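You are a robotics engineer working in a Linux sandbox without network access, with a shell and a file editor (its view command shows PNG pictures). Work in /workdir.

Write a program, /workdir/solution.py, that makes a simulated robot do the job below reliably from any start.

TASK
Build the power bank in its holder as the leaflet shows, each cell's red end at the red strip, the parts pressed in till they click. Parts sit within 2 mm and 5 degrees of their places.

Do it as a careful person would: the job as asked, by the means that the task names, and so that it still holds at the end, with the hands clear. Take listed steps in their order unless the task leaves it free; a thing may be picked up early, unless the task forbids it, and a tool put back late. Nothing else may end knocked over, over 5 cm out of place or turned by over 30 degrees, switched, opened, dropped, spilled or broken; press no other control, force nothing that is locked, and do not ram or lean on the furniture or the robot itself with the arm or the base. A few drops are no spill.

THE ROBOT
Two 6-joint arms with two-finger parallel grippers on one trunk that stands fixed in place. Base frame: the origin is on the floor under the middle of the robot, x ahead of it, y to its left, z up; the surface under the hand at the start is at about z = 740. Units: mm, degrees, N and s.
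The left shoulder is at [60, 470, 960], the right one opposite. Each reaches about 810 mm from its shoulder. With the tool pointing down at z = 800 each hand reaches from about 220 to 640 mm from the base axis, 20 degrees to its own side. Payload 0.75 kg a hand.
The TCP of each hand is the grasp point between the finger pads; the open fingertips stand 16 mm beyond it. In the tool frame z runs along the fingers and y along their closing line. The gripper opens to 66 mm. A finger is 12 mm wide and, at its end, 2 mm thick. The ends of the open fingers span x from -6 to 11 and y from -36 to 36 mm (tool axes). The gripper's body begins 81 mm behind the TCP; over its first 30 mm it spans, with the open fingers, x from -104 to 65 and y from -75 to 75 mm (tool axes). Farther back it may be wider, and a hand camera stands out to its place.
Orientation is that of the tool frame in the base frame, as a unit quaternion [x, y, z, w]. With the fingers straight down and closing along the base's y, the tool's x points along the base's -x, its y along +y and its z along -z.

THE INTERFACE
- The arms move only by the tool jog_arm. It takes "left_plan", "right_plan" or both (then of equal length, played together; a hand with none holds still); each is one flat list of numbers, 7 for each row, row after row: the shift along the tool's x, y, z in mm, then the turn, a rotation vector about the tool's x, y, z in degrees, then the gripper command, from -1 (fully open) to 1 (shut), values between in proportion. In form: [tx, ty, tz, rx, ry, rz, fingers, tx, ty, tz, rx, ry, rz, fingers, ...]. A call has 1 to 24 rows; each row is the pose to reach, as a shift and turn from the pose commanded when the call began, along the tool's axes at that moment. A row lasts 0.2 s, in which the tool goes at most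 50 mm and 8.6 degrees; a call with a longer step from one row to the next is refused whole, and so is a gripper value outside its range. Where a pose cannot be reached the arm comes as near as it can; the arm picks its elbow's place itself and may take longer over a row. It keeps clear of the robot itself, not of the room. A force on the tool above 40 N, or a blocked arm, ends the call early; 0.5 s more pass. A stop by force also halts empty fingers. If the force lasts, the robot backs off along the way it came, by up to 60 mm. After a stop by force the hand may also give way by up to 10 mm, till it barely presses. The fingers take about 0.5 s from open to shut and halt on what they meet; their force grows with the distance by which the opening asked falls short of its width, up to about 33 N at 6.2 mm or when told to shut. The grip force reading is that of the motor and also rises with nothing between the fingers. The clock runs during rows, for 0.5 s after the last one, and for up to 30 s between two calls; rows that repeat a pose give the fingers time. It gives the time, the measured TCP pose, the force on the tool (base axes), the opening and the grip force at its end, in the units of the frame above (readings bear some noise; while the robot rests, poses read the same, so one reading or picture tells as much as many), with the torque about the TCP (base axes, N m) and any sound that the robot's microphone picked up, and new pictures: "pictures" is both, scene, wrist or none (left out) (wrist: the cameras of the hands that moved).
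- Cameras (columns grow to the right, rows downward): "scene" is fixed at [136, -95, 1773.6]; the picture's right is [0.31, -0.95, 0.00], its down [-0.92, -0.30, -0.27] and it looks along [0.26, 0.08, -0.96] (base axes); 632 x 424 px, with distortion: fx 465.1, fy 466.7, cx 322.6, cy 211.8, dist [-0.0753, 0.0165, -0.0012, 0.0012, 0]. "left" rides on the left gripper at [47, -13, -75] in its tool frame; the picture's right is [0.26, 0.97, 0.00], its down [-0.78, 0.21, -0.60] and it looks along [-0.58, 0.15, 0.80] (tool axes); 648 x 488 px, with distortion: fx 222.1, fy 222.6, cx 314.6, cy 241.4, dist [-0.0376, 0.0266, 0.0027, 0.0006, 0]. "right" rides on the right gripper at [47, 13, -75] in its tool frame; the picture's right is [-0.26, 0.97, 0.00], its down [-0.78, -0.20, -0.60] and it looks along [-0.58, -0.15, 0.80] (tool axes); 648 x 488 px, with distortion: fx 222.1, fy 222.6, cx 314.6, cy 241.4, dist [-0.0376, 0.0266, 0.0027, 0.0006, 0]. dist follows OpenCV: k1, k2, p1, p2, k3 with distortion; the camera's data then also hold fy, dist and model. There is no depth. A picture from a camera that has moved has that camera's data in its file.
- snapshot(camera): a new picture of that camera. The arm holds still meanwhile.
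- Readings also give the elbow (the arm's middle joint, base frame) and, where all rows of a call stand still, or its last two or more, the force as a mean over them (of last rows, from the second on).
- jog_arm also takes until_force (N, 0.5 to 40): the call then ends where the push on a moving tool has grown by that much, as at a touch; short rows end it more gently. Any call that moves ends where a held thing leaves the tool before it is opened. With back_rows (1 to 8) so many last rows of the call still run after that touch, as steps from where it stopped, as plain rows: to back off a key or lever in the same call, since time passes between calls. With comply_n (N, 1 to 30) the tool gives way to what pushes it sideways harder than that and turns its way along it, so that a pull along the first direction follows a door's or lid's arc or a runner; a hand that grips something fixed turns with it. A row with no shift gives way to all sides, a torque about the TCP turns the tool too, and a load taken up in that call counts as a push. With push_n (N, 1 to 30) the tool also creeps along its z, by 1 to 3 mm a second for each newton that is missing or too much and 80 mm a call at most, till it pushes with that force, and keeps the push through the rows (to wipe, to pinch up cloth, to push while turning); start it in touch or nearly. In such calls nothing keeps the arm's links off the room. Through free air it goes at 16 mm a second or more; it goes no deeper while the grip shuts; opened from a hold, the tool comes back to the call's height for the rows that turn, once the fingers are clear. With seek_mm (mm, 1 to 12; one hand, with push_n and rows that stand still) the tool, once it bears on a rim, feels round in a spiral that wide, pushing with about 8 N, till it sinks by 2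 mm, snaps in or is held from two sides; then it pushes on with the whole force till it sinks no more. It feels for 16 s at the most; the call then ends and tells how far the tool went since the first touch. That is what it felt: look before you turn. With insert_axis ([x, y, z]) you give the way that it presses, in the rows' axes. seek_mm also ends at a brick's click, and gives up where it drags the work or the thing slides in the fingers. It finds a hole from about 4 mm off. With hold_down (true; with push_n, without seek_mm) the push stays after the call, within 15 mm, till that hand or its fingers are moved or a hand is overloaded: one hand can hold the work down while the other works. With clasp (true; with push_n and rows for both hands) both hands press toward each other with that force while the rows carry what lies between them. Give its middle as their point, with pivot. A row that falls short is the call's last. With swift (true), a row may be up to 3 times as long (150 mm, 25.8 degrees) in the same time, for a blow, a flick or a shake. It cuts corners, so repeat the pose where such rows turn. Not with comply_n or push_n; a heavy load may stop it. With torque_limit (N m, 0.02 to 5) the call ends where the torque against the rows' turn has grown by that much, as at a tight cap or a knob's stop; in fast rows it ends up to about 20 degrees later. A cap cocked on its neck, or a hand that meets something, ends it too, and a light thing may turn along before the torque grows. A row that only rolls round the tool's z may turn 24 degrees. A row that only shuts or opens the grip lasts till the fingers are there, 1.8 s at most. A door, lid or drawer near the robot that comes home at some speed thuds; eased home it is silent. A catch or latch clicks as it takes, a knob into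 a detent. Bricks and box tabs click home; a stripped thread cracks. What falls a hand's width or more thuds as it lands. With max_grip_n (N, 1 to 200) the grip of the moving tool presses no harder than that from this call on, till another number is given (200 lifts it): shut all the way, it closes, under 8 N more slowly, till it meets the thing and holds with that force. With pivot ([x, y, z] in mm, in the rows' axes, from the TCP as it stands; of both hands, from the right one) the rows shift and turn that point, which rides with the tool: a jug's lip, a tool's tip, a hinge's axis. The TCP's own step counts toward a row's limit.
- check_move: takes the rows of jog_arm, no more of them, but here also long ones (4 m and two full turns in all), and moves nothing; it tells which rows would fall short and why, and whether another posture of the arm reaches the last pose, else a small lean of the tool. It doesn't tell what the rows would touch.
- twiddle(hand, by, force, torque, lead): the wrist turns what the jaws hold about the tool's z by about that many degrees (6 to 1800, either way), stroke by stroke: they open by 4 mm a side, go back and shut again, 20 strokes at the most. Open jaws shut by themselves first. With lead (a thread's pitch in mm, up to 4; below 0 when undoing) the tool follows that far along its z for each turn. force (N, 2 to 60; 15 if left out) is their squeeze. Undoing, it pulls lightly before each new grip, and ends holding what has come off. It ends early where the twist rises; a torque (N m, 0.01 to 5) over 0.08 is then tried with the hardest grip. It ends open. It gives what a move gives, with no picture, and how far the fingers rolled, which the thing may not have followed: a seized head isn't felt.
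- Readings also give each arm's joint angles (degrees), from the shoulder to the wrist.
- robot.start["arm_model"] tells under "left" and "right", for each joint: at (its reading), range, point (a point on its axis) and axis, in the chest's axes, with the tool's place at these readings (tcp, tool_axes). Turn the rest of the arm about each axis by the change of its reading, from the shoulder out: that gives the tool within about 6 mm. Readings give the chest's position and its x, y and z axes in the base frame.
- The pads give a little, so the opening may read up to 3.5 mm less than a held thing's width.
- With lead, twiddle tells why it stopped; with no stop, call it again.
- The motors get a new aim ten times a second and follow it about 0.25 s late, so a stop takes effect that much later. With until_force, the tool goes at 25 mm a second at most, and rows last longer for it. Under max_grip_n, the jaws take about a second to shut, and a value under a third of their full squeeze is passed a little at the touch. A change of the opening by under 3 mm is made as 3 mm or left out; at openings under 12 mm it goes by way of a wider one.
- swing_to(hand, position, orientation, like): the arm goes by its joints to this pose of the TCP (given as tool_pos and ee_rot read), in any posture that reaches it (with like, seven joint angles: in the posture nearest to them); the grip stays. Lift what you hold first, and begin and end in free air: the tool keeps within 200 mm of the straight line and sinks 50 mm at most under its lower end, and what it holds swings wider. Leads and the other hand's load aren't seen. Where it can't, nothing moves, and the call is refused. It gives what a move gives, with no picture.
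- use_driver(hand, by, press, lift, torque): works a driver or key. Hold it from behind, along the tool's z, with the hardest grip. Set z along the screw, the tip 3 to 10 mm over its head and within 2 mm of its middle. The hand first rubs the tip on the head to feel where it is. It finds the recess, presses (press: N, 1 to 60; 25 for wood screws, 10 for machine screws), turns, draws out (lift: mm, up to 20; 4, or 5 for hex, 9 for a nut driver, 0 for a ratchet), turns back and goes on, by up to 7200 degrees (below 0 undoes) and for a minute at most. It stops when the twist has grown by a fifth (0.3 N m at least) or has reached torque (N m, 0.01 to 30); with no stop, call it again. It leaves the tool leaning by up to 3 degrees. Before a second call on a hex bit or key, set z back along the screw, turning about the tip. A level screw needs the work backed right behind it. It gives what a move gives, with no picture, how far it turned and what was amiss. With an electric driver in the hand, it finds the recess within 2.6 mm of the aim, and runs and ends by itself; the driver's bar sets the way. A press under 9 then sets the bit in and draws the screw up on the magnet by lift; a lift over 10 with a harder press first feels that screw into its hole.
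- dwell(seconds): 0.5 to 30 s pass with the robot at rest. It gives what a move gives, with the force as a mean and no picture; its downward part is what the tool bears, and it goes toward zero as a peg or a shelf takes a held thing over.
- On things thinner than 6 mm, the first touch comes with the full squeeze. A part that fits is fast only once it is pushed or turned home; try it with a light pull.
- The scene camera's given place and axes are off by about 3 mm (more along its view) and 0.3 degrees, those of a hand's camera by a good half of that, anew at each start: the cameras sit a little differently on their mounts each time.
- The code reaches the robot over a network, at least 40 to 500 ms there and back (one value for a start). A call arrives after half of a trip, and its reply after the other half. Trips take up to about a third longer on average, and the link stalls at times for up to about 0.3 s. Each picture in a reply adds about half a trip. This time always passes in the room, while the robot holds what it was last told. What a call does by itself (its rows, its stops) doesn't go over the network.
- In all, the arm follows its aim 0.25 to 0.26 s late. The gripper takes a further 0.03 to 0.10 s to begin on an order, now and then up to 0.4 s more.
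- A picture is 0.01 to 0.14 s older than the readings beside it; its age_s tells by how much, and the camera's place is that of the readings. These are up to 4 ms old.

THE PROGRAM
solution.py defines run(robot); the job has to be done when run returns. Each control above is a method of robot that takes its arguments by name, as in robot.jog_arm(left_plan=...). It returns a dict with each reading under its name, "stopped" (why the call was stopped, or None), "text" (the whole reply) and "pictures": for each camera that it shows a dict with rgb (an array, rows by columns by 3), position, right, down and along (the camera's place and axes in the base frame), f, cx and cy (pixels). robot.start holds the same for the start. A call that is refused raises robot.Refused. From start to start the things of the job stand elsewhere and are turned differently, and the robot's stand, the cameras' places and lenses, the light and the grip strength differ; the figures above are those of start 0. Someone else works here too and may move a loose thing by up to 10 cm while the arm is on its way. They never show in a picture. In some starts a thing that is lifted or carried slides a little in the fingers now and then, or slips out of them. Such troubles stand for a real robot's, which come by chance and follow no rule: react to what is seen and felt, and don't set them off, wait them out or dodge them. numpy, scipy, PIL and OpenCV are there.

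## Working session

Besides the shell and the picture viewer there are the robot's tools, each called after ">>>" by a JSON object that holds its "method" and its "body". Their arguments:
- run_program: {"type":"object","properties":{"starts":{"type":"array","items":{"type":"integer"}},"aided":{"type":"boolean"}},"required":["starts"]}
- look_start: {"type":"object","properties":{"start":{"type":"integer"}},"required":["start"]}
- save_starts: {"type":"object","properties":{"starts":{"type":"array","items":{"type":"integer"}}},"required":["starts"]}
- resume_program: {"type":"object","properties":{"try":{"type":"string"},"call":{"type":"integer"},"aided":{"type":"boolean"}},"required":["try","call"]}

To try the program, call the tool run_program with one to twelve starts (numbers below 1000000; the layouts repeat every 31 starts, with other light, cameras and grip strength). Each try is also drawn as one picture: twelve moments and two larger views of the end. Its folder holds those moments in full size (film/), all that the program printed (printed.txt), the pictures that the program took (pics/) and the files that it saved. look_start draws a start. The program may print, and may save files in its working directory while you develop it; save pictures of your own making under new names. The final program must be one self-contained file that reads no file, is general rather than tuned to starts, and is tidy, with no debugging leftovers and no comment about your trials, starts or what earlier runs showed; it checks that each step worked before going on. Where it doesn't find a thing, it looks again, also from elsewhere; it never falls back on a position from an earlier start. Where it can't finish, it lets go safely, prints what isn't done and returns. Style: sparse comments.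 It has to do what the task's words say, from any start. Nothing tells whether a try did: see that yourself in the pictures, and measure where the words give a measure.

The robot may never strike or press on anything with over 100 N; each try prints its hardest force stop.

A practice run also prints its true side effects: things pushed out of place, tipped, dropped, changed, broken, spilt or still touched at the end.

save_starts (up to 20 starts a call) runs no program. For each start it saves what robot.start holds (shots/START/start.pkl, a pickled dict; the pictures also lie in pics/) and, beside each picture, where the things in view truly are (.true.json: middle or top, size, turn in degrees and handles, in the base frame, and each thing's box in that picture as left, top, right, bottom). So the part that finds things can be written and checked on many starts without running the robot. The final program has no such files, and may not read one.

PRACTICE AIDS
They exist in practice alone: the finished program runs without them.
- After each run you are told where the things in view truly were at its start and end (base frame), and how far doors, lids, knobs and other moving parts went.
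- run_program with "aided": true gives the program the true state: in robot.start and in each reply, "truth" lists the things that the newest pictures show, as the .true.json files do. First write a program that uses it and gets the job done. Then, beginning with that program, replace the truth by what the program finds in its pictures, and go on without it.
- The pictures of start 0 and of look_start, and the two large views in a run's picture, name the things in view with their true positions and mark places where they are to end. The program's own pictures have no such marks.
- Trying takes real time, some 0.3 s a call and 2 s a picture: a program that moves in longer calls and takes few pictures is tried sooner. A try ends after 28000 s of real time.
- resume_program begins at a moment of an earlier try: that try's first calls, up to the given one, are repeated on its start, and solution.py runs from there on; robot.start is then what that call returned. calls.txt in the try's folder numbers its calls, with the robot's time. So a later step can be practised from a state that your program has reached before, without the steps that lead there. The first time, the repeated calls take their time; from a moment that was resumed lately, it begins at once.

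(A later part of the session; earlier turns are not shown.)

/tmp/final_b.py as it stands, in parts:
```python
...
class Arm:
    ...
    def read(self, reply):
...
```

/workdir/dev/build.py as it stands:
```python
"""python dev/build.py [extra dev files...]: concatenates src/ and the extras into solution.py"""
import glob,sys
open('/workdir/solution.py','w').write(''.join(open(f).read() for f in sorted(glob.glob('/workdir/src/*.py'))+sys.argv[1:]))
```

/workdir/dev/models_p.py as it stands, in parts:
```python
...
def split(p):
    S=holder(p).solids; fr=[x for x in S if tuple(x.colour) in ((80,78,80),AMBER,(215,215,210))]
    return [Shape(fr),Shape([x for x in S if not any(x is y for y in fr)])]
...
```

```bash
cd /workdir; cat > /tmp/lint.py <<'EOF'
import ast,re,collections
s=open('/workdir/solution.py').read()
print(len(s.splitlines()), max(map(len,s.splitlines())), [i+1 for i,l in enumerate(s.splitlines()) if len(l)>140])
t=ast.parse(s)
names=collections.Counter(re.findall(r'[A-Za-z_]\w*',s))
defs=[n.name for n in ast.walk(t) if isinstance(n,(ast.FunctionDef,ast.ClassDef))]
for n in t.body:
    if isinstance(n,ast.Assign):
        defs+=[x.id for tt in n.targets for x in ast.walk(tt) if isinstance(x,ast.Name)]
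    if isinstance(n,(ast.Import,ast.ImportFrom)): defs+=[a.asname or a.name for a in n.names]
print([d for d in defs if names[d]<2 and not d.startswith('__')])
print(re.findall(r'open\(|truth|pickle|print\(.{20}',s))
EOF
python dev/build.py; python /tmp/lint.py; python -c "import solution"; cp solution.py /tmp/final_c.py; rm -rf /tmp/src_116; cp -r src /tmp/src_116; diff /tmp/final_b.py solution.py
```

```text
2514 138 []
['run']
["print(f'Stopped, since {tr", 'print(f\'Not put in: {", ".', "print('The power bank is b"]
2126c2126
<     """Where the tips may be set to slide a part, which way, and how hard they bear down: behind it, or on top of a block."""
---
>     """Where the tips may be set to slide a part, which way, and how hard they bear down: behind it, or on top of it."""
2132,2133c2132,2149
<     ways = [((-40, y, -2), X) for y in (0, -3, 3, -6, 6)] + [((x, -17, -2), Y) for x in (0, -27, 27)]
<     return [(apply(frame, np.multiply(point, (side, side, 1))), frame[:3, :3] @ way * side, 0) for point, way in ways for side in SIDES]
---
>     ways = [((-40, y, -2), X, 0) for y in (0, -4, 4, -7.5, 7.5)] + [((x, -17, -2), Y, 0) for x in (0, -27, 27)] + [((25, 0, 11), X, 5)]
>     return [(apply(frame, np.multiply(point, (side, side, 1))), frame[:3, :3] @ way * side, force)
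>             for point, way, force in ways for side in SIDES]
> 
> 
> def slide(bench, part, arm, T, shift, force):
>     """Sets the shut fingers at a pose and shifts them with a part; false if something is in their way."""
>     around, stops = bench.obstacles(part), [*np.linspace(shift, 0, 7), 20 * Z, shift + 20 * Z]
>     if not force and clearance(hand(T, 0), [part]) < -2 or any(clearance(hand(shifted(T, s), 0), around, 2) < 1.5 for s in stops):
>         return False
>     bench.tried.append((arm, T))
>     bench.park(bench.other(arm))
>     T = reach(bench, part, Step('shove', arm, inv(part.T) @ T, 0, part.T), 0)
>     for arm.push, end in ((-force * Z, T), (unit(shift) * force / 2 - force * Z, shifted(T, shift))):
>         glide(arm, end, step=3, free=False)
>     arm.push, part.T = np.zeros(3), shifted(part.T, shift)
>     rise(arm, 40)
>     return True
2159c2175
<                 own = trouble(shift) + norm(shift) / 30 + norm(np.cross(tip - part.middle, way)) / 4
---
>                 own = trouble(shift) + norm(shift) / 30 + norm(np.cross(tip - part.middle, way)) / 4 + force / 2
2161,2172c2177,2192
<     for _, arm, T, shift, force in sorted(options, key=lambda option: option[0]):
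<         if (force or clearance(hand(T, 0), [part]) > -2) and \
<                 all(clearance(hand(shifted(T, s), 0), around, 2) > 1.5 for s in [*np.linspace(shift, 0, 7), 20 * Z, shift + 20 * Z]):
<             bench.tried.append((arm, T))
<             bench.park(bench.other(arm))
<             T = reach(bench, part, Step('shove', arm, inv(part.T) @ T, 0, part.T), 0)
<             for arm.push, end in ((-force * Z, T), (unit(shift) * force / 2 - force * Z, shifted(T, shift))):
<                 glide(arm, end, step=3, free=False)
<             arm.push, part.T = np.zeros(3), shifted(part.T, shift)
<             rise(arm, 40)
<             return True
<     return False
---
>     return any(slide(bench, part, *option[1:]) for option in sorted(options, key=lambda option: option[0]))
> 
> 
> def nudge_lid(bench, part):
>     """Slides the lid with its stand away from a part that lies at its rim; false if that is no help."""
>     lid = bench.named('lid')
>     place = apply(inv(lid.T), part.middle)[:2]
>     side = (np.abs(place) - lid.shape.high[:2]).argmax()
>     way = -lid.T[:3, side] * np.sign(place[side])
>     around, tip = bench.obstacles(lid), lid.middle - way * (lid.shape.high[side] + 8)
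>     far = next((far for far in (24, 16, 10) if clearance([Body(lid.shape, shifted(lid.T, way * far))], around) > 2), 0)
>     if not far or part.foot > lid.foot or clearance([part], [lid], 12) > 11:
>         return False
>     options = [(cost + 10 * (T[:3, 2] @ way - 0.3) ** 2, arm, T) for arm in bench.arms for T, cost in zip(*stances(bench, arm, tip))]
>     done = any(slide(bench, lid, arm, T, way * (far + 6), 0) for _, arm, T in sorted(options, key=lambda option: option[0])[:200])
>     return done and bench.examine(lid)
2401a2422,2423
>                     if 0 < sum(p.name == lost.name for p in bench.parts) < lost.kind.count:  # unseen, it would get knocked about
>                         bench.take_stock(bench.survey())
2418c2440,2441
<                     stuck += not (part.kind.small and fetch(bench, part) or (part.prone or not part.kind.thin) and shove(bench, part))
---
>                     stuck += not (part.kind.small and fetch(bench, part) or nudge_lid(bench, part) or
>                                   (part.prone or not part.kind.thin) and shove(bench, part))
```

>>> {"method": "run_program", "body": {"starts": [1027,1028,1029,1030,1031,1032], "aided": false}}

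```text
start 1027: the program ran to its end; ended at 1406 s after 594 calls; force stops 0; side effects: none; picture: runs/117_start1027/film.png
truly, at the start (base frame, mm): red contact strip middle [578.0, 300.0, 754.0], turned -90.0 degrees; white contact strip middle [532.0, 300.0, 754.0], turned -90.0 degrees; protection board middle [516.0, -134.0, 754.0], turned -88.0 degrees; round cell middle [331.0, 357.0, 757.0], turned -126.0 degrees; round cell middle [270.0, 395.0, 749.0], turned 2.0 degrees; round cell middle [296.0, 255.0, 753.0], turned -65.0 degrees; round cell middle [489.0, 370.0, 756.0], turned -39.0 degrees; round cell middle [453.0, 300.0, 755.0], turned -90.0 degrees; round cell middle [435.0, 204.0, 754.0], turned 168.0 degrees; charger board middle [493.0, -219.0, 759.0], turned -91.0 degrees; charge gauge middle [390.0, 98.0, 745.0], turned 4.0 degrees; power button middle [583.0, -81.0, 744.0], turned -124.0 degrees; torch module middle [370.0, -163.0, 751.0], turned 30.0 degrees; upper shell middle [312.0, 98.0, 767.0], turned -92.0 degrees; parts board middle [446.0, -173.0, 747.0], turned -88.0 degrees; thumb nut middle [400.0, 445.0, 758.0], turned -90.0 degrees
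truly, at the end (base frame, mm): upper shell middle [485.0, 65.0, 773.0], turned -90.0 degrees; thumb nut middle [400.0, 445.0, 758.0], turned -90.0 degrees; thumb nut middle [400.0, 495.0, 758.0], turned -90.0 degrees; rubber cushion middle [448.0, 445.0, 755.0], turned -90.0 degrees; thumb nut middle [400.0, 545.0, 758.0], turned -90.0 degrees; rubber cushion middle [448.0, 495.0, 755.0], turned -90.0 degrees; stop peg middle [492.0, 445.0, 760.0], turned -90.0 degrees; stop peg middle [492.0, 495.0, 760.0], turned -90.0 degrees; rubber cushion middle [448.0, 545.0, 755.0], turned -90.0 degrees; stop peg middle [492.0, 545.0, 760.0], turned -90.0 degrees; thumb nut middle [400.0, 595.0, 758.0], turned -90.0 degrees; parts board middle [490.0, 520.0, 748.0], turned -90.0 degrees; rubber cushion middle [448.0, 595.0, 755.0], turned -90.0 degrees; cross bar middle [535.0, 520.0, 759.0], turned 0.0 degrees; stop peg middle [492.0, 595.0, 760.0], turned -90.0 degrees; cross bar middle [579.0, 520.0, 759.0], turned 0.0 degrees
The power bank is built.

start 1028: the program ran to its end; ended at 1673 s after 660 calls; force stops 3, the hardest at 44 N; side effects: none; picture: runs/117_start1028/film.png
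truly, at the start (base frame, mm): red contact strip middle [573.0, 317.0, 754.0], turned -89.0 degrees; white contact strip middle [527.0, 316.0, 754.0], turned -89.0 degrees; protection board middle [504.0, -122.0, 754.0], turned -86.0 degrees; round cell middle [315.0, 386.0, 755.0], turned 179.0 degrees; round cell middle [350.0, 314.0, 755.0], turned 91.0 degrees; round cell middle [409.0, 204.0, 752.0], turned -9.0 degrees; round cell middle [447.0, 369.0, 755.0], turned -89.0 degrees; round cell middle [448.0, 315.0, 755.0], turned -89.0 degrees; round cell middle [449.0, 261.0, 755.0], turned 91.0 degrees; charger board middle [483.0, -207.0, 759.0], turned -89.0 degrees; charge gauge middle [357.0, -254.0, 751.0], turned -84.0 degrees; power button middle [379.0, 144.0, 744.0], turned -172.0 degrees; torch module middle [570.0, -54.0, 745.0], turned 115.0 degrees; upper shell middle [299.0, 108.0, 767.0], turned -95.0 degrees; thumb nut middle [400.0, 445.0, 758.0], turned -90.0 degrees; parts board middle [434.0, -163.0, 747.0], turned -86.0 degrees
truly, at the end (base frame, mm): upper shell middle [485.0, 65.0, 773.0], turned -90.0 degrees; thumb nut middle [400.0, 495.0, 758.0], turned -90.0 degrees; thumb nut middle [400.0, 445.0, 758.0], turned -90.0 degrees; thumb nut middle [400.0, 545.0, 758.0], turned -90.0 degrees; rubber cushion middle [448.0, 495.0, 755.0], turned -90.0 degrees; rubber cushion middle [448.0, 445.0, 755.0], turned -90.0 degrees; stop peg middle [492.0, 495.0, 760.0], turned -90.0 degrees; stop peg middle [492.0, 445.0, 760.0], turned -90.0 degrees; rubber cushion middle [448.0, 545.0, 755.0], turned -90.0 degrees; stop peg middle [492.0, 545.0, 760.0], turned -90.0 degrees; thumb nut middle [400.0, 595.0, 758.0], turned -90.0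 degrees; parts board middle [490.0, 520.0, 748.0], turned -90.0 degrees; rubber cushion middle [448.0, 595.0, 755.0], turned -90.0 degrees; cross bar middle [535.0, 520.0, 759.0], turned 0.0 degrees; parts board middle [455.0, 316.0, 746.0], turned -89.0 degrees; cross bar middle [579.0, 520.0, 759.0], turned 0.0 degrees
The power bank is built.

start 1029: the program ran to its end; ended at 1904 s after 773 calls; force stops 0; side effects: none; picture: runs/117_start1029/film.png
truly, at the start (base frame, mm): red contact strip middle [648.0, 206.0, 754.0], turned -86.0 degrees; white contact strip middle [602.0, 203.0, 754.0], turned -86.0 degrees; protection board middle [611.0, -220.0, 754.0], turned -84.0 degrees; round cell middle [414.0, 305.0, 749.0], turned 101.0 degrees; round cell middle [335.0, 213.0, 749.0], turned 5.0 degrees; round cell middle [413.0, 151.0, 757.0], turned -136.0 degrees; round cell middle [520.0, 253.0, 755.0], turned -86.0 degrees; round cell middle [523.0, 199.0, 755.0], turned -86.0 degrees; round cell middle [559.0, 113.0, 755.0], turned -176.0 degrees; charger board middle [592.0, -306.0, 759.0], turned -88.0 degrees; charge gauge middle [458.0, 20.0, 745.0], turned 123.0 degrees; power button middle [599.0, -340.0, 750.0], turned 76.0 degrees; torch module middle [457.0, -202.0, 751.0], turned 28.0 degrees; upper shell middle [353.0, -16.0, 767.0], turned -87.0 degrees; gold phone middle [415.0, 822.0, 758.0], turned 2.0 degrees; lower shell middle [535.0, -35.0, 762.0], turned -90.0 degrees
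truly, at the end (base frame, mm): upper shell middle [535.0, -35.0, 773.0], turned -90.0 degrees; thumb nut middle [450.0, 395.0, 758.0], turned -90.0 degrees; thumb nut middle [450.0, 345.0, 758.0], turned -90.0 degrees; stop peg middle [542.0, 495.0, 760.0], turned -90.0 degrees; stop peg middle [542.0, 445.0, 760.0], turned -90.0 degrees; stop peg middle [542.0, 395.0, 760.0], turned -90.0 degrees; rubber cushion middle [498.0, 345.0, 755.0], turned -90.0 degrees; parts board middle [540.0, 420.0, 748.0], turned -90.0 degrees; stop peg middle [542.0, 345.0, 760.0], turned -90.0 degrees; cross bar middle [585.0, 420.0, 759.0], turned 0.0 degrees; clamp base middle [525.0, 645.0, 770.0], turned -90.0 degrees; cross bar middle [629.0, 420.0, 759.0], turned 0.0 degrees; parts board middle [543.0, -262.0, 747.0], turned -85.0 degrees; parts board middle [530.0, 199.0, 746.0], turned -86.0 degrees
The power bank is built.

start 1030: the program ran to its end; ended at 1616 s after 699 calls; force stops 1, the hardest at 40 N; side effects: none; picture: runs/117_start1030/film.png
truly, at the start (base frame, mm): red contact strip middle [639.0, 203.0, 754.0], turned -91.0 degrees; white contact strip middle [593.0, 204.0, 754.0], turned -91.0 degrees; protection board middle [524.0, -246.0, 754.0], turned -108.0 degrees; round cell middle [322.0, 182.0, 749.0], turned -146.0 degrees; round cell middle [416.0, 207.0, 755.0], turned 89.0 degrees; round cell middle [416.0, 124.0, 755.0], turned 104.0 degrees; round cell middle [515.0, 259.0, 755.0], turned -91.0 degrees; round cell middle [514.0, 205.0, 755.0], turned -91.0 degrees; round cell middle [530.0, 100.0, 752.0], turned 130.0 degrees; charger board middle [473.0, -317.0, 759.0], turned -111.0 degrees; charge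 gauge middle [505.0, -202.0, 751.0], turned 168.0 degrees; power button middle [387.0, -320.0, 750.0], turned -144.0 degrees; torch module middle [332.0, 20.0, 745.0], turned -50.0 degrees; upper shell middle [420.0, -23.0, 767.0], turned -81.0 degrees; parts board middle [445.0, -258.0, 747.0], turned -108.0 degrees; lower shell middle [535.0, -35.0, 762.0], turned -90.0 degrees
truly, at the end (base frame, mm): upper shell middle [535.0, -35.0, 773.0], turned -90.0 degrees; thumb nut middle [450.0, 495.0, 758.0], turned -90.0 degrees; thumb nut middle [450.0, 445.0, 758.0], turned -90.0 degrees; thumb nut middle [450.0, 395.0, 758.0], turned -90.0 degrees; rubber cushion middle [498.0, 495.0, 755.0], turned -90.0 degrees; rubber cushion middle [498.0, 445.0, 755.0], turned -90.0 degrees; thumb nut middle [450.0, 345.0, 758.0], turned -90.0 degrees; rubber cushion middle [498.0, 395.0, 755.0], turned -90.0 degrees; stop peg middle [542.0, 495.0, 760.0], turned -90.0 degrees; stop peg middle [542.0, 445.0, 760.0], turned -90.0 degrees; stop peg middle [542.0, 395.0, 760.0], turned -90.0 degrees; rubber cushion middle [498.0, 345.0, 755.0], turned -90.0 degrees; parts board middle [540.0, 420.0, 748.0], turned -90.0 degrees; stop peg middle [542.0, 345.0, 760.0], turned -90.0 degrees; cross bar middle [585.0, 420.0, 759.0], turned 0.0 degrees; clamp base middle [525.0, 645.0, 770.0], turned -90.0 degrees
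The power bank is built.

start 1031: the program ran to its end; ended at 1805 s after 785 calls; force stops 3, the hardest at 41 N; side effects: none; picture: runs/117_start1031/film.png
truly, at the start (base frame, mm): red contact strip middle [628.0, 200.0, 754.0], turned -90.0 degrees; white contact strip middle [582.0, 200.0, 754.0], turned -90.0 degrees; protection board middle [595.0, -254.0, 754.0], turned -95.0 degrees; round cell middle [334.0, 251.0, 752.0], turned -127.0 degrees; round cell middle [405.0, 200.0, 755.0], turned 90.0 degrees; round cell middle [334.0, 157.0, 749.0], turned -27.0 degrees; round cell middle [503.0, 254.0, 755.0], turned -90.0 degrees; round cell middle [503.0, 200.0, 755.0], turned -90.0 degrees; round cell middle [515.0, 112.0, 755.0], turned 27.0 degrees; charger board middle [561.0, -335.0, 759.0], turned -99.0 degrees; charge gauge middle [362.0, -150.0, 745.0], turned -149.0 degrees; power button middle [426.0, 23.0, 744.0], turned -166.0 degrees; torch module middle [640.0, -108.0, 745.0], turned 40.0 degrees; upper shell middle [348.0, -18.0, 767.0], turned -98.0 degrees; parts board middle [510.0, 200.0, 746.0], turned -90.0 degrees; thumb nut middle [450.0, 345.0, 758.0], turned -90.0 degrees
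truly, at the end (base frame, mm): upper shell middle [534.0, -35.0, 773.0], turned -90.0 degrees; thumb nut middle [450.0, 495.0, 758.0], turned -90.0 degrees; thumb nut middle [450.0, 445.0, 758.0], turned -90.0 degrees; thumb nut middle [450.0, 395.0, 758.0], turned -90.0 degrees; rubber cushion middle [498.0, 495.0, 755.0], turned -90.0 degrees; rubber cushion middle [498.0, 445.0, 755.0], turned -90.0 degrees; thumb nut middle [450.0, 345.0, 758.0], turned -90.0 degrees; rubber cushion middle [498.0, 395.0, 755.0], turned -90.0 degrees; stop peg middle [542.0, 495.0, 760.0], turned -90.0 degrees; stop peg middle [542.0, 445.0, 760.0], turned -90.0 degrees; stop peg middle [542.0, 395.0, 760.0], turned -90.0 degrees; rubber cushion middle [498.0, 345.0, 755.0], turned -90.0 degrees; parts board middle [540.0, 420.0, 748.0], turned -90.0 degrees; stop peg middle [542.0, 345.0, 760.0], turned -90.0 degrees; cross bar middle [585.0, 420.0, 759.0], turned 0.0 degrees; clamp base middle [525.0, 645.0, 770.0], turned -90.0 degrees
The power bank is built.

start 1032: the program ran to its end; ended at 1783 s after 736 calls; force stops 0; side effects: pb cell on the floor; picture: runs/117_start1032/film.png
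truly, at the start (base frame, mm): red contact strip middle [577.0, 188.0, 754.0], turned -88.0 degrees; white contact strip middle [532.0, 186.0, 754.0], turned -88.0 degrees; protection board middle [546.0, -247.0, 754.0], turned -91.0 degrees; round cell middle [278.0, 281.0, 749.0], turned -27.0 degrees; round cell middle [292.0, 143.0, 753.0], turned -104.0 degrees; round cell middle [322.0, 35.0, 749.0], turned 91.0 degrees; round cell middle [450.0, 237.0, 755.0], turned -88.0 degrees; round cell middle [452.0, 183.0, 755.0], turned -88.0 degrees; round cell middle [513.0, 143.0, 755.0], turned -155.0 degrees; charger board middle [517.0, -329.0, 759.0], turned -95.0 degrees; charge gauge middle [432.0, -317.0, 751.0], turned -137.0 degrees; power button middle [391.0, 8.0, 744.0], turned -147.0 degrees; torch module middle [411.0, -58.0, 745.0], turned 167.0 degrees; upper shell middle [317.0, -59.0, 767.0], turned -87.0 degrees; lower shell middle [485.0, -35.0, 762.0], turned -90.0 degrees; thumb nut middle [400.0, 345.0, 758.0], turned -90.0 degrees
truly, at the end (base frame, mm): red contact strip middle [519.0, -14.0, 767.0], turned -90.0 degrees; white contact strip middle [451.0, -15.0, 767.0], turned -90.0 degrees; protection board middle [485.0, -84.0, 767.0], turned 0.0 degrees; round cell middle [485.0, -26.0, 767.0], turned 90.0 degrees; round cell middle [485.0, 19.0, 767.0], turned -91.0 degrees; round cell middle [485.0, -4.0, 767.0], turned -90.0 degrees; round cell middle [485.0, -48.0, 768.0], turned -90.0 degrees; round cell middle [485.0, -70.0, 768.0], turned 91.0 degrees; charger board middle [485.0, -107.0, 762.0], turned -90.0 degrees; charge gauge middle [485.0, -99.0, 768.0], turned 90.0 degrees; torch module middle [511.0, -111.0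, 767.0], turned 90.0 degrees; upper shell middle [310.0, -83.0, 767.0], turned -95.0 degrees; thumb nut middle [400.0, 495.0, 758.0], turned -90.0 degrees; thumb nut middle [400.0, 445.0, 758.0], turned -90.0 degrees; thumb nut middle [400.0, 395.0, 758.0], turned -90.0 degrees; rubber cushion middle [448.0, 495.0, 755.0], turned -90.0 degrees
Stopped, since no cell was found.
Not put in: cell, lid.
```

View /workdir/runs/117_start1032/film.png

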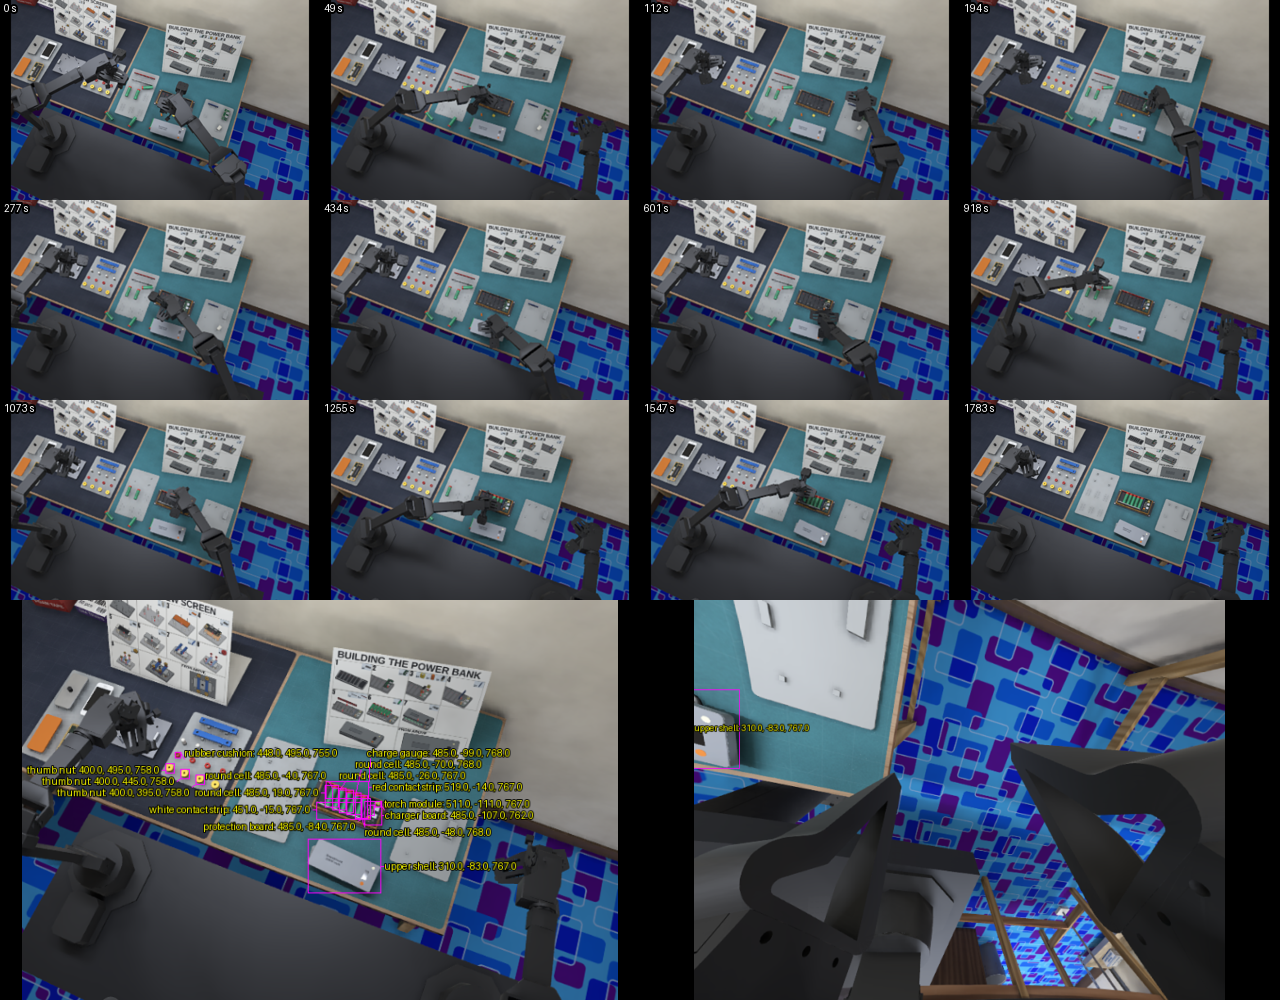

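```bash
cd /workdir; cat > /tmp/m.py <<'EOF'
import glob,cv2,numpy as np,sys
run,a,b=sys.argv[1],int(sys.argv[2]),int(sys.argv[3]); cols=int(sys.argv[4]) if len(sys.argv)>4 else 8; w=1920//cols if cols>3 else 520
fs=sorted([f for f in glob.glob(f'/workdir/runs/{run}/pics/*.png') if a<=int(f.split('/')[-1].split('_')[0])<=b],key=lambda f:int(f.split('/')[-1].split('_')[0]))
ims=[]
for f in fs:
    im=cv2.imread(f)
    if 'scene' not in f: im=im[::-1,::-1]
    im=cv2.resize(np.ascontiguousarray(im),(w,w*3//4),interpolation=cv2.INTER_AREA); cv2.putText(im,f.split('/')[-1][:-4],(3,14),0,0.5,(0,255,255),1); ims.append(im)
while len(ims)%cols: ims.append(ims[0]*0)
cv2.imwrite('/tmp/v.png',np.vstack([np.hstack(ims[i:i+cols]) for i in range(0,len(ims),cols)])); print(len(fs))
EOF
ls runs/117_start1032/pics | grep png | sed 's/.png//' | awk -F_ '$1>450' | tr '\n' ' '
```

```text
451_left 452_left 454_right 455_left 456_left 457_right 461_left 462_right 469_left 471_right 479_left 480_left 481_left 482_left 483_left 493_left 494_left 502_right 503_right 513_right 514_right 516_right 520_right 525_right 529_right 540_left 541_left 542_left 548_left 549_left 555_right 556_right 561_right 562_right 563_right 565_right 567_right 572_right 583_right 587_left 588_left 592_left 594_left 595_left 599_left 602_left 606_left 617_left 618_left 619_left 624_left 630_left 631_left 632_left 633_left 634_left 641_left 642_left 643_left 647_left 652_left 656_left 667_left 668_left 669_left 679_left 680_left 687_left 688_left 689_left 690_left 691_left 692_left 694_right 695_right 696_right 697_right 698_right 702_left 703_left 713_left 714_left 716_left 717_left 722_left 724_left 726_left 730_left 735_left 739_left 749_left 750_left 751_left 752_left 754_right 755_right 756_right 757_right 760_left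 761_left 762_left 763_left 765_right 766_right 767_right 768_right 770_left 771_left 772_left 773_left 776_right 777_right 778_right 779_right 782_left 783_left 784_left 785_left 787_right 788_right 789_right 790_right 791_right 792_right 793_right 
```

```bash
cd /workdir; python /tmp/m.py 117_start1032 583 703 8
```

```text
42
```

View /tmp/v.png

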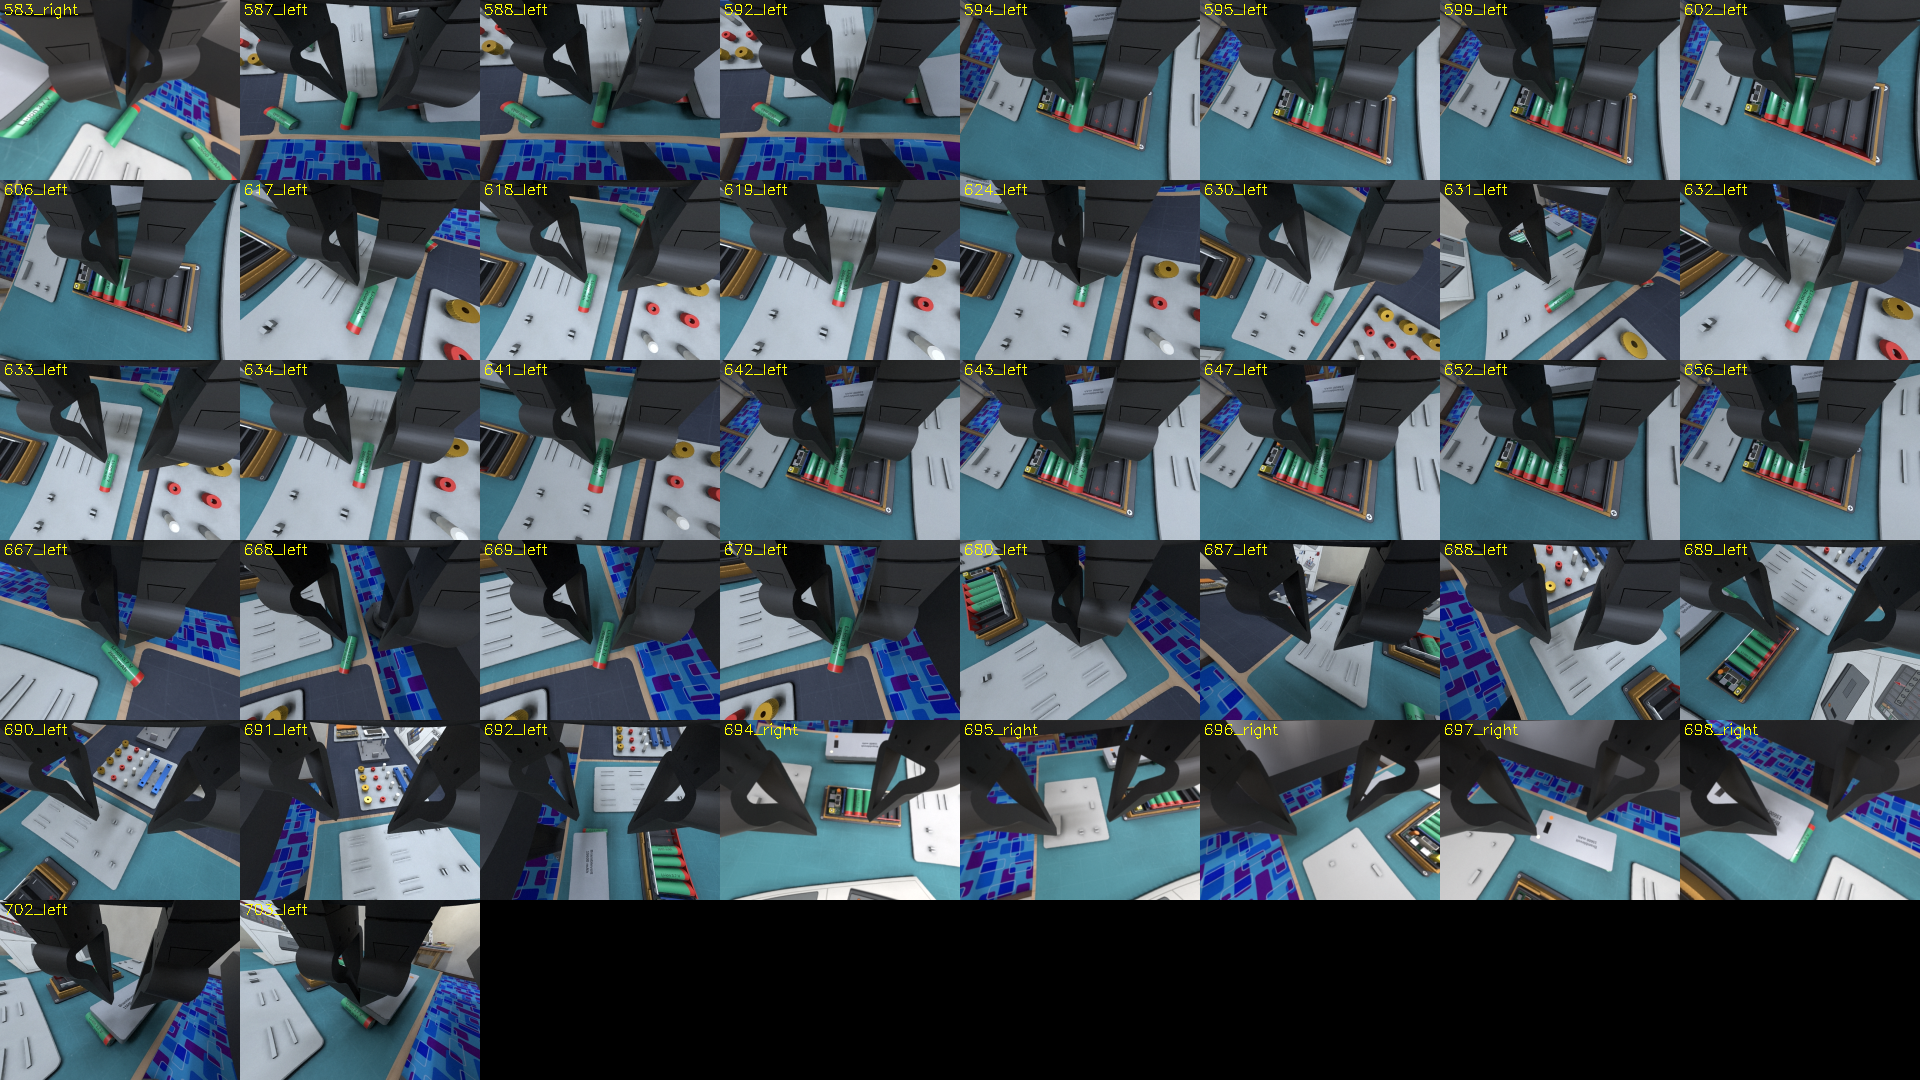

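```bash
cd /workdir; sed -n '/    def way/,/    def viewpoint/p' src/f_bench.py; sed -n '/^def send/,$p' src/d_arm.py; python /tmp/m.py 117_start1032 679 688 2; grep -n "" runs/117_start1032/calls.txt | sed -n 618,645p | awk '{printf "%s %s %s; ",$1,$2,$4}'; for n in 669_left 679_left 680_left; do cut -c1-40 runs/117_start1032/pics/$n.json; echo; done
```

```text
    def way(self, arm, q):
        """A joint path to q that arches over what is in between."""
        around = self.obstacles() + self.loaded(self.other(arm), self.other(arm).tool)

        def room(posture):
            bodies = self.loaded(arm, arm.tool_at(posture))
            return min(clearance(bodies, around, 20), lowest(bodies) - TABLE - 14)
        ends = room(arm.q) - 2, room(q) - 2
        far, angle = gap(arm.tool, arm.tool_at(q))
        u = np.linspace(0, 1, int(max(far / 30, angle / 6, np.abs(q - arm.q).max() / 6)) + 4)[1:]
        u = (u + u * u * (3 - 2 * u)) / 2
        need = np.minimum(18, np.minimum(ends[0] + 2 * far * u, ends[1] + 2 * far * (1 - u)))
        best = None
        for lift, fold in ((0, 0), (3, 0), (6, 0), (10, 4), (15, 10), (22, 20), (32, 30)):
            path = arm.q + np.outer(u, q - arm.q) + np.outer(np.sin(np.pi * u).clip(0) ** 0.7, (0, -lift - fold / 2, fold, 0, 0, 0))
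            worst = min(room(p) - n for p, n in zip(path, need))
            if best is None or worst > best[0]:
                best = worst, path
            if worst >= 0:
                break
        return best[1]

    def travel(self, arm, goal, pictures='none'):
        q = arm.joints_for(goal) if np.ndim(goal) == 2 else goal
        if not np.isfinite(strain(q)):
            raise Setback('a pose is out of reach')
        if norm(arm.tool_at(q)[:3, 3] - arm.tool[:3, 3]) > 90:
            arm.local = np.eye(4)
        try:
            move({arm: self.way(arm, q)}, pictures, wait=2)
        except Setback:
            self.tried += [(arm, arm.tool_at(q))] * 2
            raise

    def park(self, arm):
        self.witness = None
        q = np.r_[PARK[:5], np.clip(arm.q[5], -150, 150)]
        if np.abs(q - arm.q).max() > 5:
            self.travel(arm, q)

    def viewpoint(self, arm, target, distance, direction, busy=()):
def send(aims, pictures='none'):
    """Plays rows of joint aims for one arm or both, cut up so that the robot accepts them."""
    arms = list(aims)
    rows = np.stack([np.vstack([arm.aim, aims[arm]]) for arm in arms], 1)
    if np.abs(np.diff(rows, axis=0)).max() > 180:
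        raise Setback('a joint would pass its end')
    rows[1:] += np.maximum(KINK + 15.5 - rows[1:, :, 2:3], 0) * (0, -0.5, 1, 0, -0.5, 0)  # a straighter elbow is refused
    poses = [linkage(arm.shoulder, rows[:, k])[2] for k, arm in enumerate(arms)]
    steps = np.max([[max(np.divide(gap(A, B), (44, 7.8))) for A, B in zip(P, P[1:])] for P in poses], 0)
    steps = np.maximum(steps, np.abs(np.diff(rows, axis=0)).max((1, 2)) / 12)
    rows = np.vstack([np.linspace(a, b, int(n) + 2)[1:] for a, b, n in zip(rows, rows[1:], steps)])
    for start in range(0, len(rows), 24):
        now, plans = rows[start:start + 24], {}
        for k, arm in enumerate(arms):
            relative = inv(linkage(arm.shoulder, arm.aim)[2]) @ linkage(arm.shoulder, now[:, k])[2]
            fingers = np.full(len(now), 1 - 2 * np.clip(arm.grip / OPEN, 0, 1))
            plans[arm.side + '_plan'] = np.c_[relative[:, :3, 3], turn_of(relative), fingers].ravel().tolist()
        reply = arms[0].link.call('jog_arm', **plans, pictures=pictures if start + 24 >= len(rows) else 'none')
        cut = reply['stopped'] or next((key for key in reply if 'out of reach' in key), None)
        for k, arm in enumerate(arms):
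            arm.read(reply)
            arm.aim, arm.stops, arm.jolted = (arm.q, arm.stops + 1, True) if cut else (now[-1, k], 0, arm.jolted)
        if cut:
            raise Setback(cut)
    return reply


def move(paths, pictures='none', free=True, wait=1):
    """Takes arms along their joint paths."""
    before, aims = {arm: arm.q for arm in paths}, {}
    rows = max(len(np.reshape(path, (-1, 6))) for path in paths.values()) + 1 + wait
    for arm, path in paths.items():
        if free and arm.jolted:
            arm.steady()
        lead, arm.ways = arm.leads(np.reshape(path, (-1, 6)))
        aims[arm] = np.vstack([lead] + [lead[-1]] * (rows - len(lead)))
    reply = send(aims, pictures)
    for arm in paths if free else []:
        if gap(arm.tool, arm.tool_at(np.reshape(paths[arm], (-1, 6))[-1]))[0] > 35:
            arm.steady()
            raise Setback('an arm is off its way')
        arm.learn(before[arm])
    return reply
4
618:618 1393.0 jog_arm; 619:619 1394.6 jog_arm; 620:620 1396.2 jog_arm; 621:621 1397.7 jog_arm; 622:622 1399.1 jog_arm; 623:623 1401.3 jog_arm; 624:624 1404.2 jog_arm; 625:625 1405.6 jog_arm; 626:626 1407.8 jog_arm; 627:627 1408.6 swing_to; 628:628 1412.6 jog_arm; 629:629 1413.4 swing_to; 630:630 1418.8 jog_arm; 631:631 1420.2 jog_arm; 632:632 1423.7 jog_arm; 633:633 1430.6 jog_arm; 634:634 1433.7 jog_arm; 635:635 1436.8 jog_arm; 636:636 1439.8 jog_arm; 637:637 1444.5 jog_arm; 638:638 1449.1 jog_arm; 639:639 1452.2 jog_arm; 640:640 1455.2 jog_arm; 641:641 1458.9 jog_arm; 642:642 1469.2 jog_arm; 643:643 1481.0 jog_arm; 644:644 1486.4 jog_arm; 645:645 1489.2 jog_arm; {"position": [269.6, 288.5, 865.9], "rig

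{"position": [267.7, 290.8, 882.6], "rig

{"position": [343.7, 203.1, 900.6], "rig
```

View /tmp/v.png

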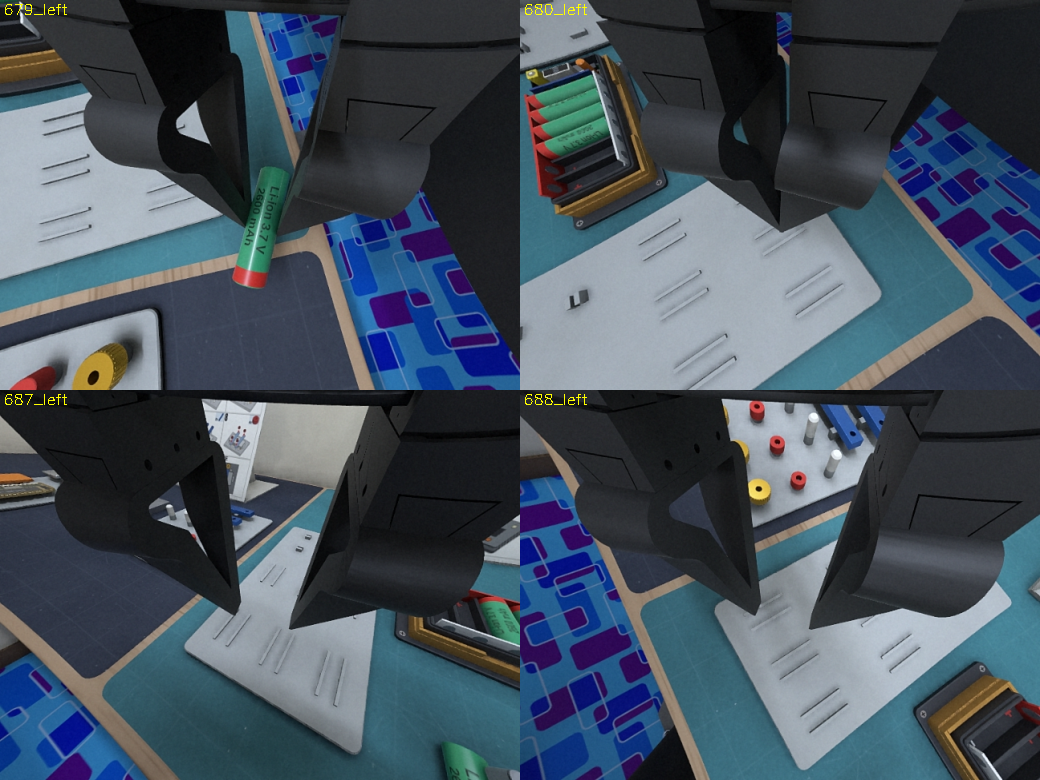

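```bash
cd /workdir && cmp solution.py /tmp/final_c.py && echo same && python /tmp/lint.py && wc -l solution.py && ls | head -50 && ls runs 2>/dev/null | tail -8
```

```text
same
2514 138 []
['run']
["print(f'Stopped, since {tr", 'print(f\'Not put in: {", ".', "print('The power bank is b"]
2514 solution.py
dev
e
mk
pics
runs
shots
solution.py
src
start0
v
115_start1023
116_start1023
117_start1027
117_start1028
117_start1029
117_start1030
117_start1031
117_start1032
```

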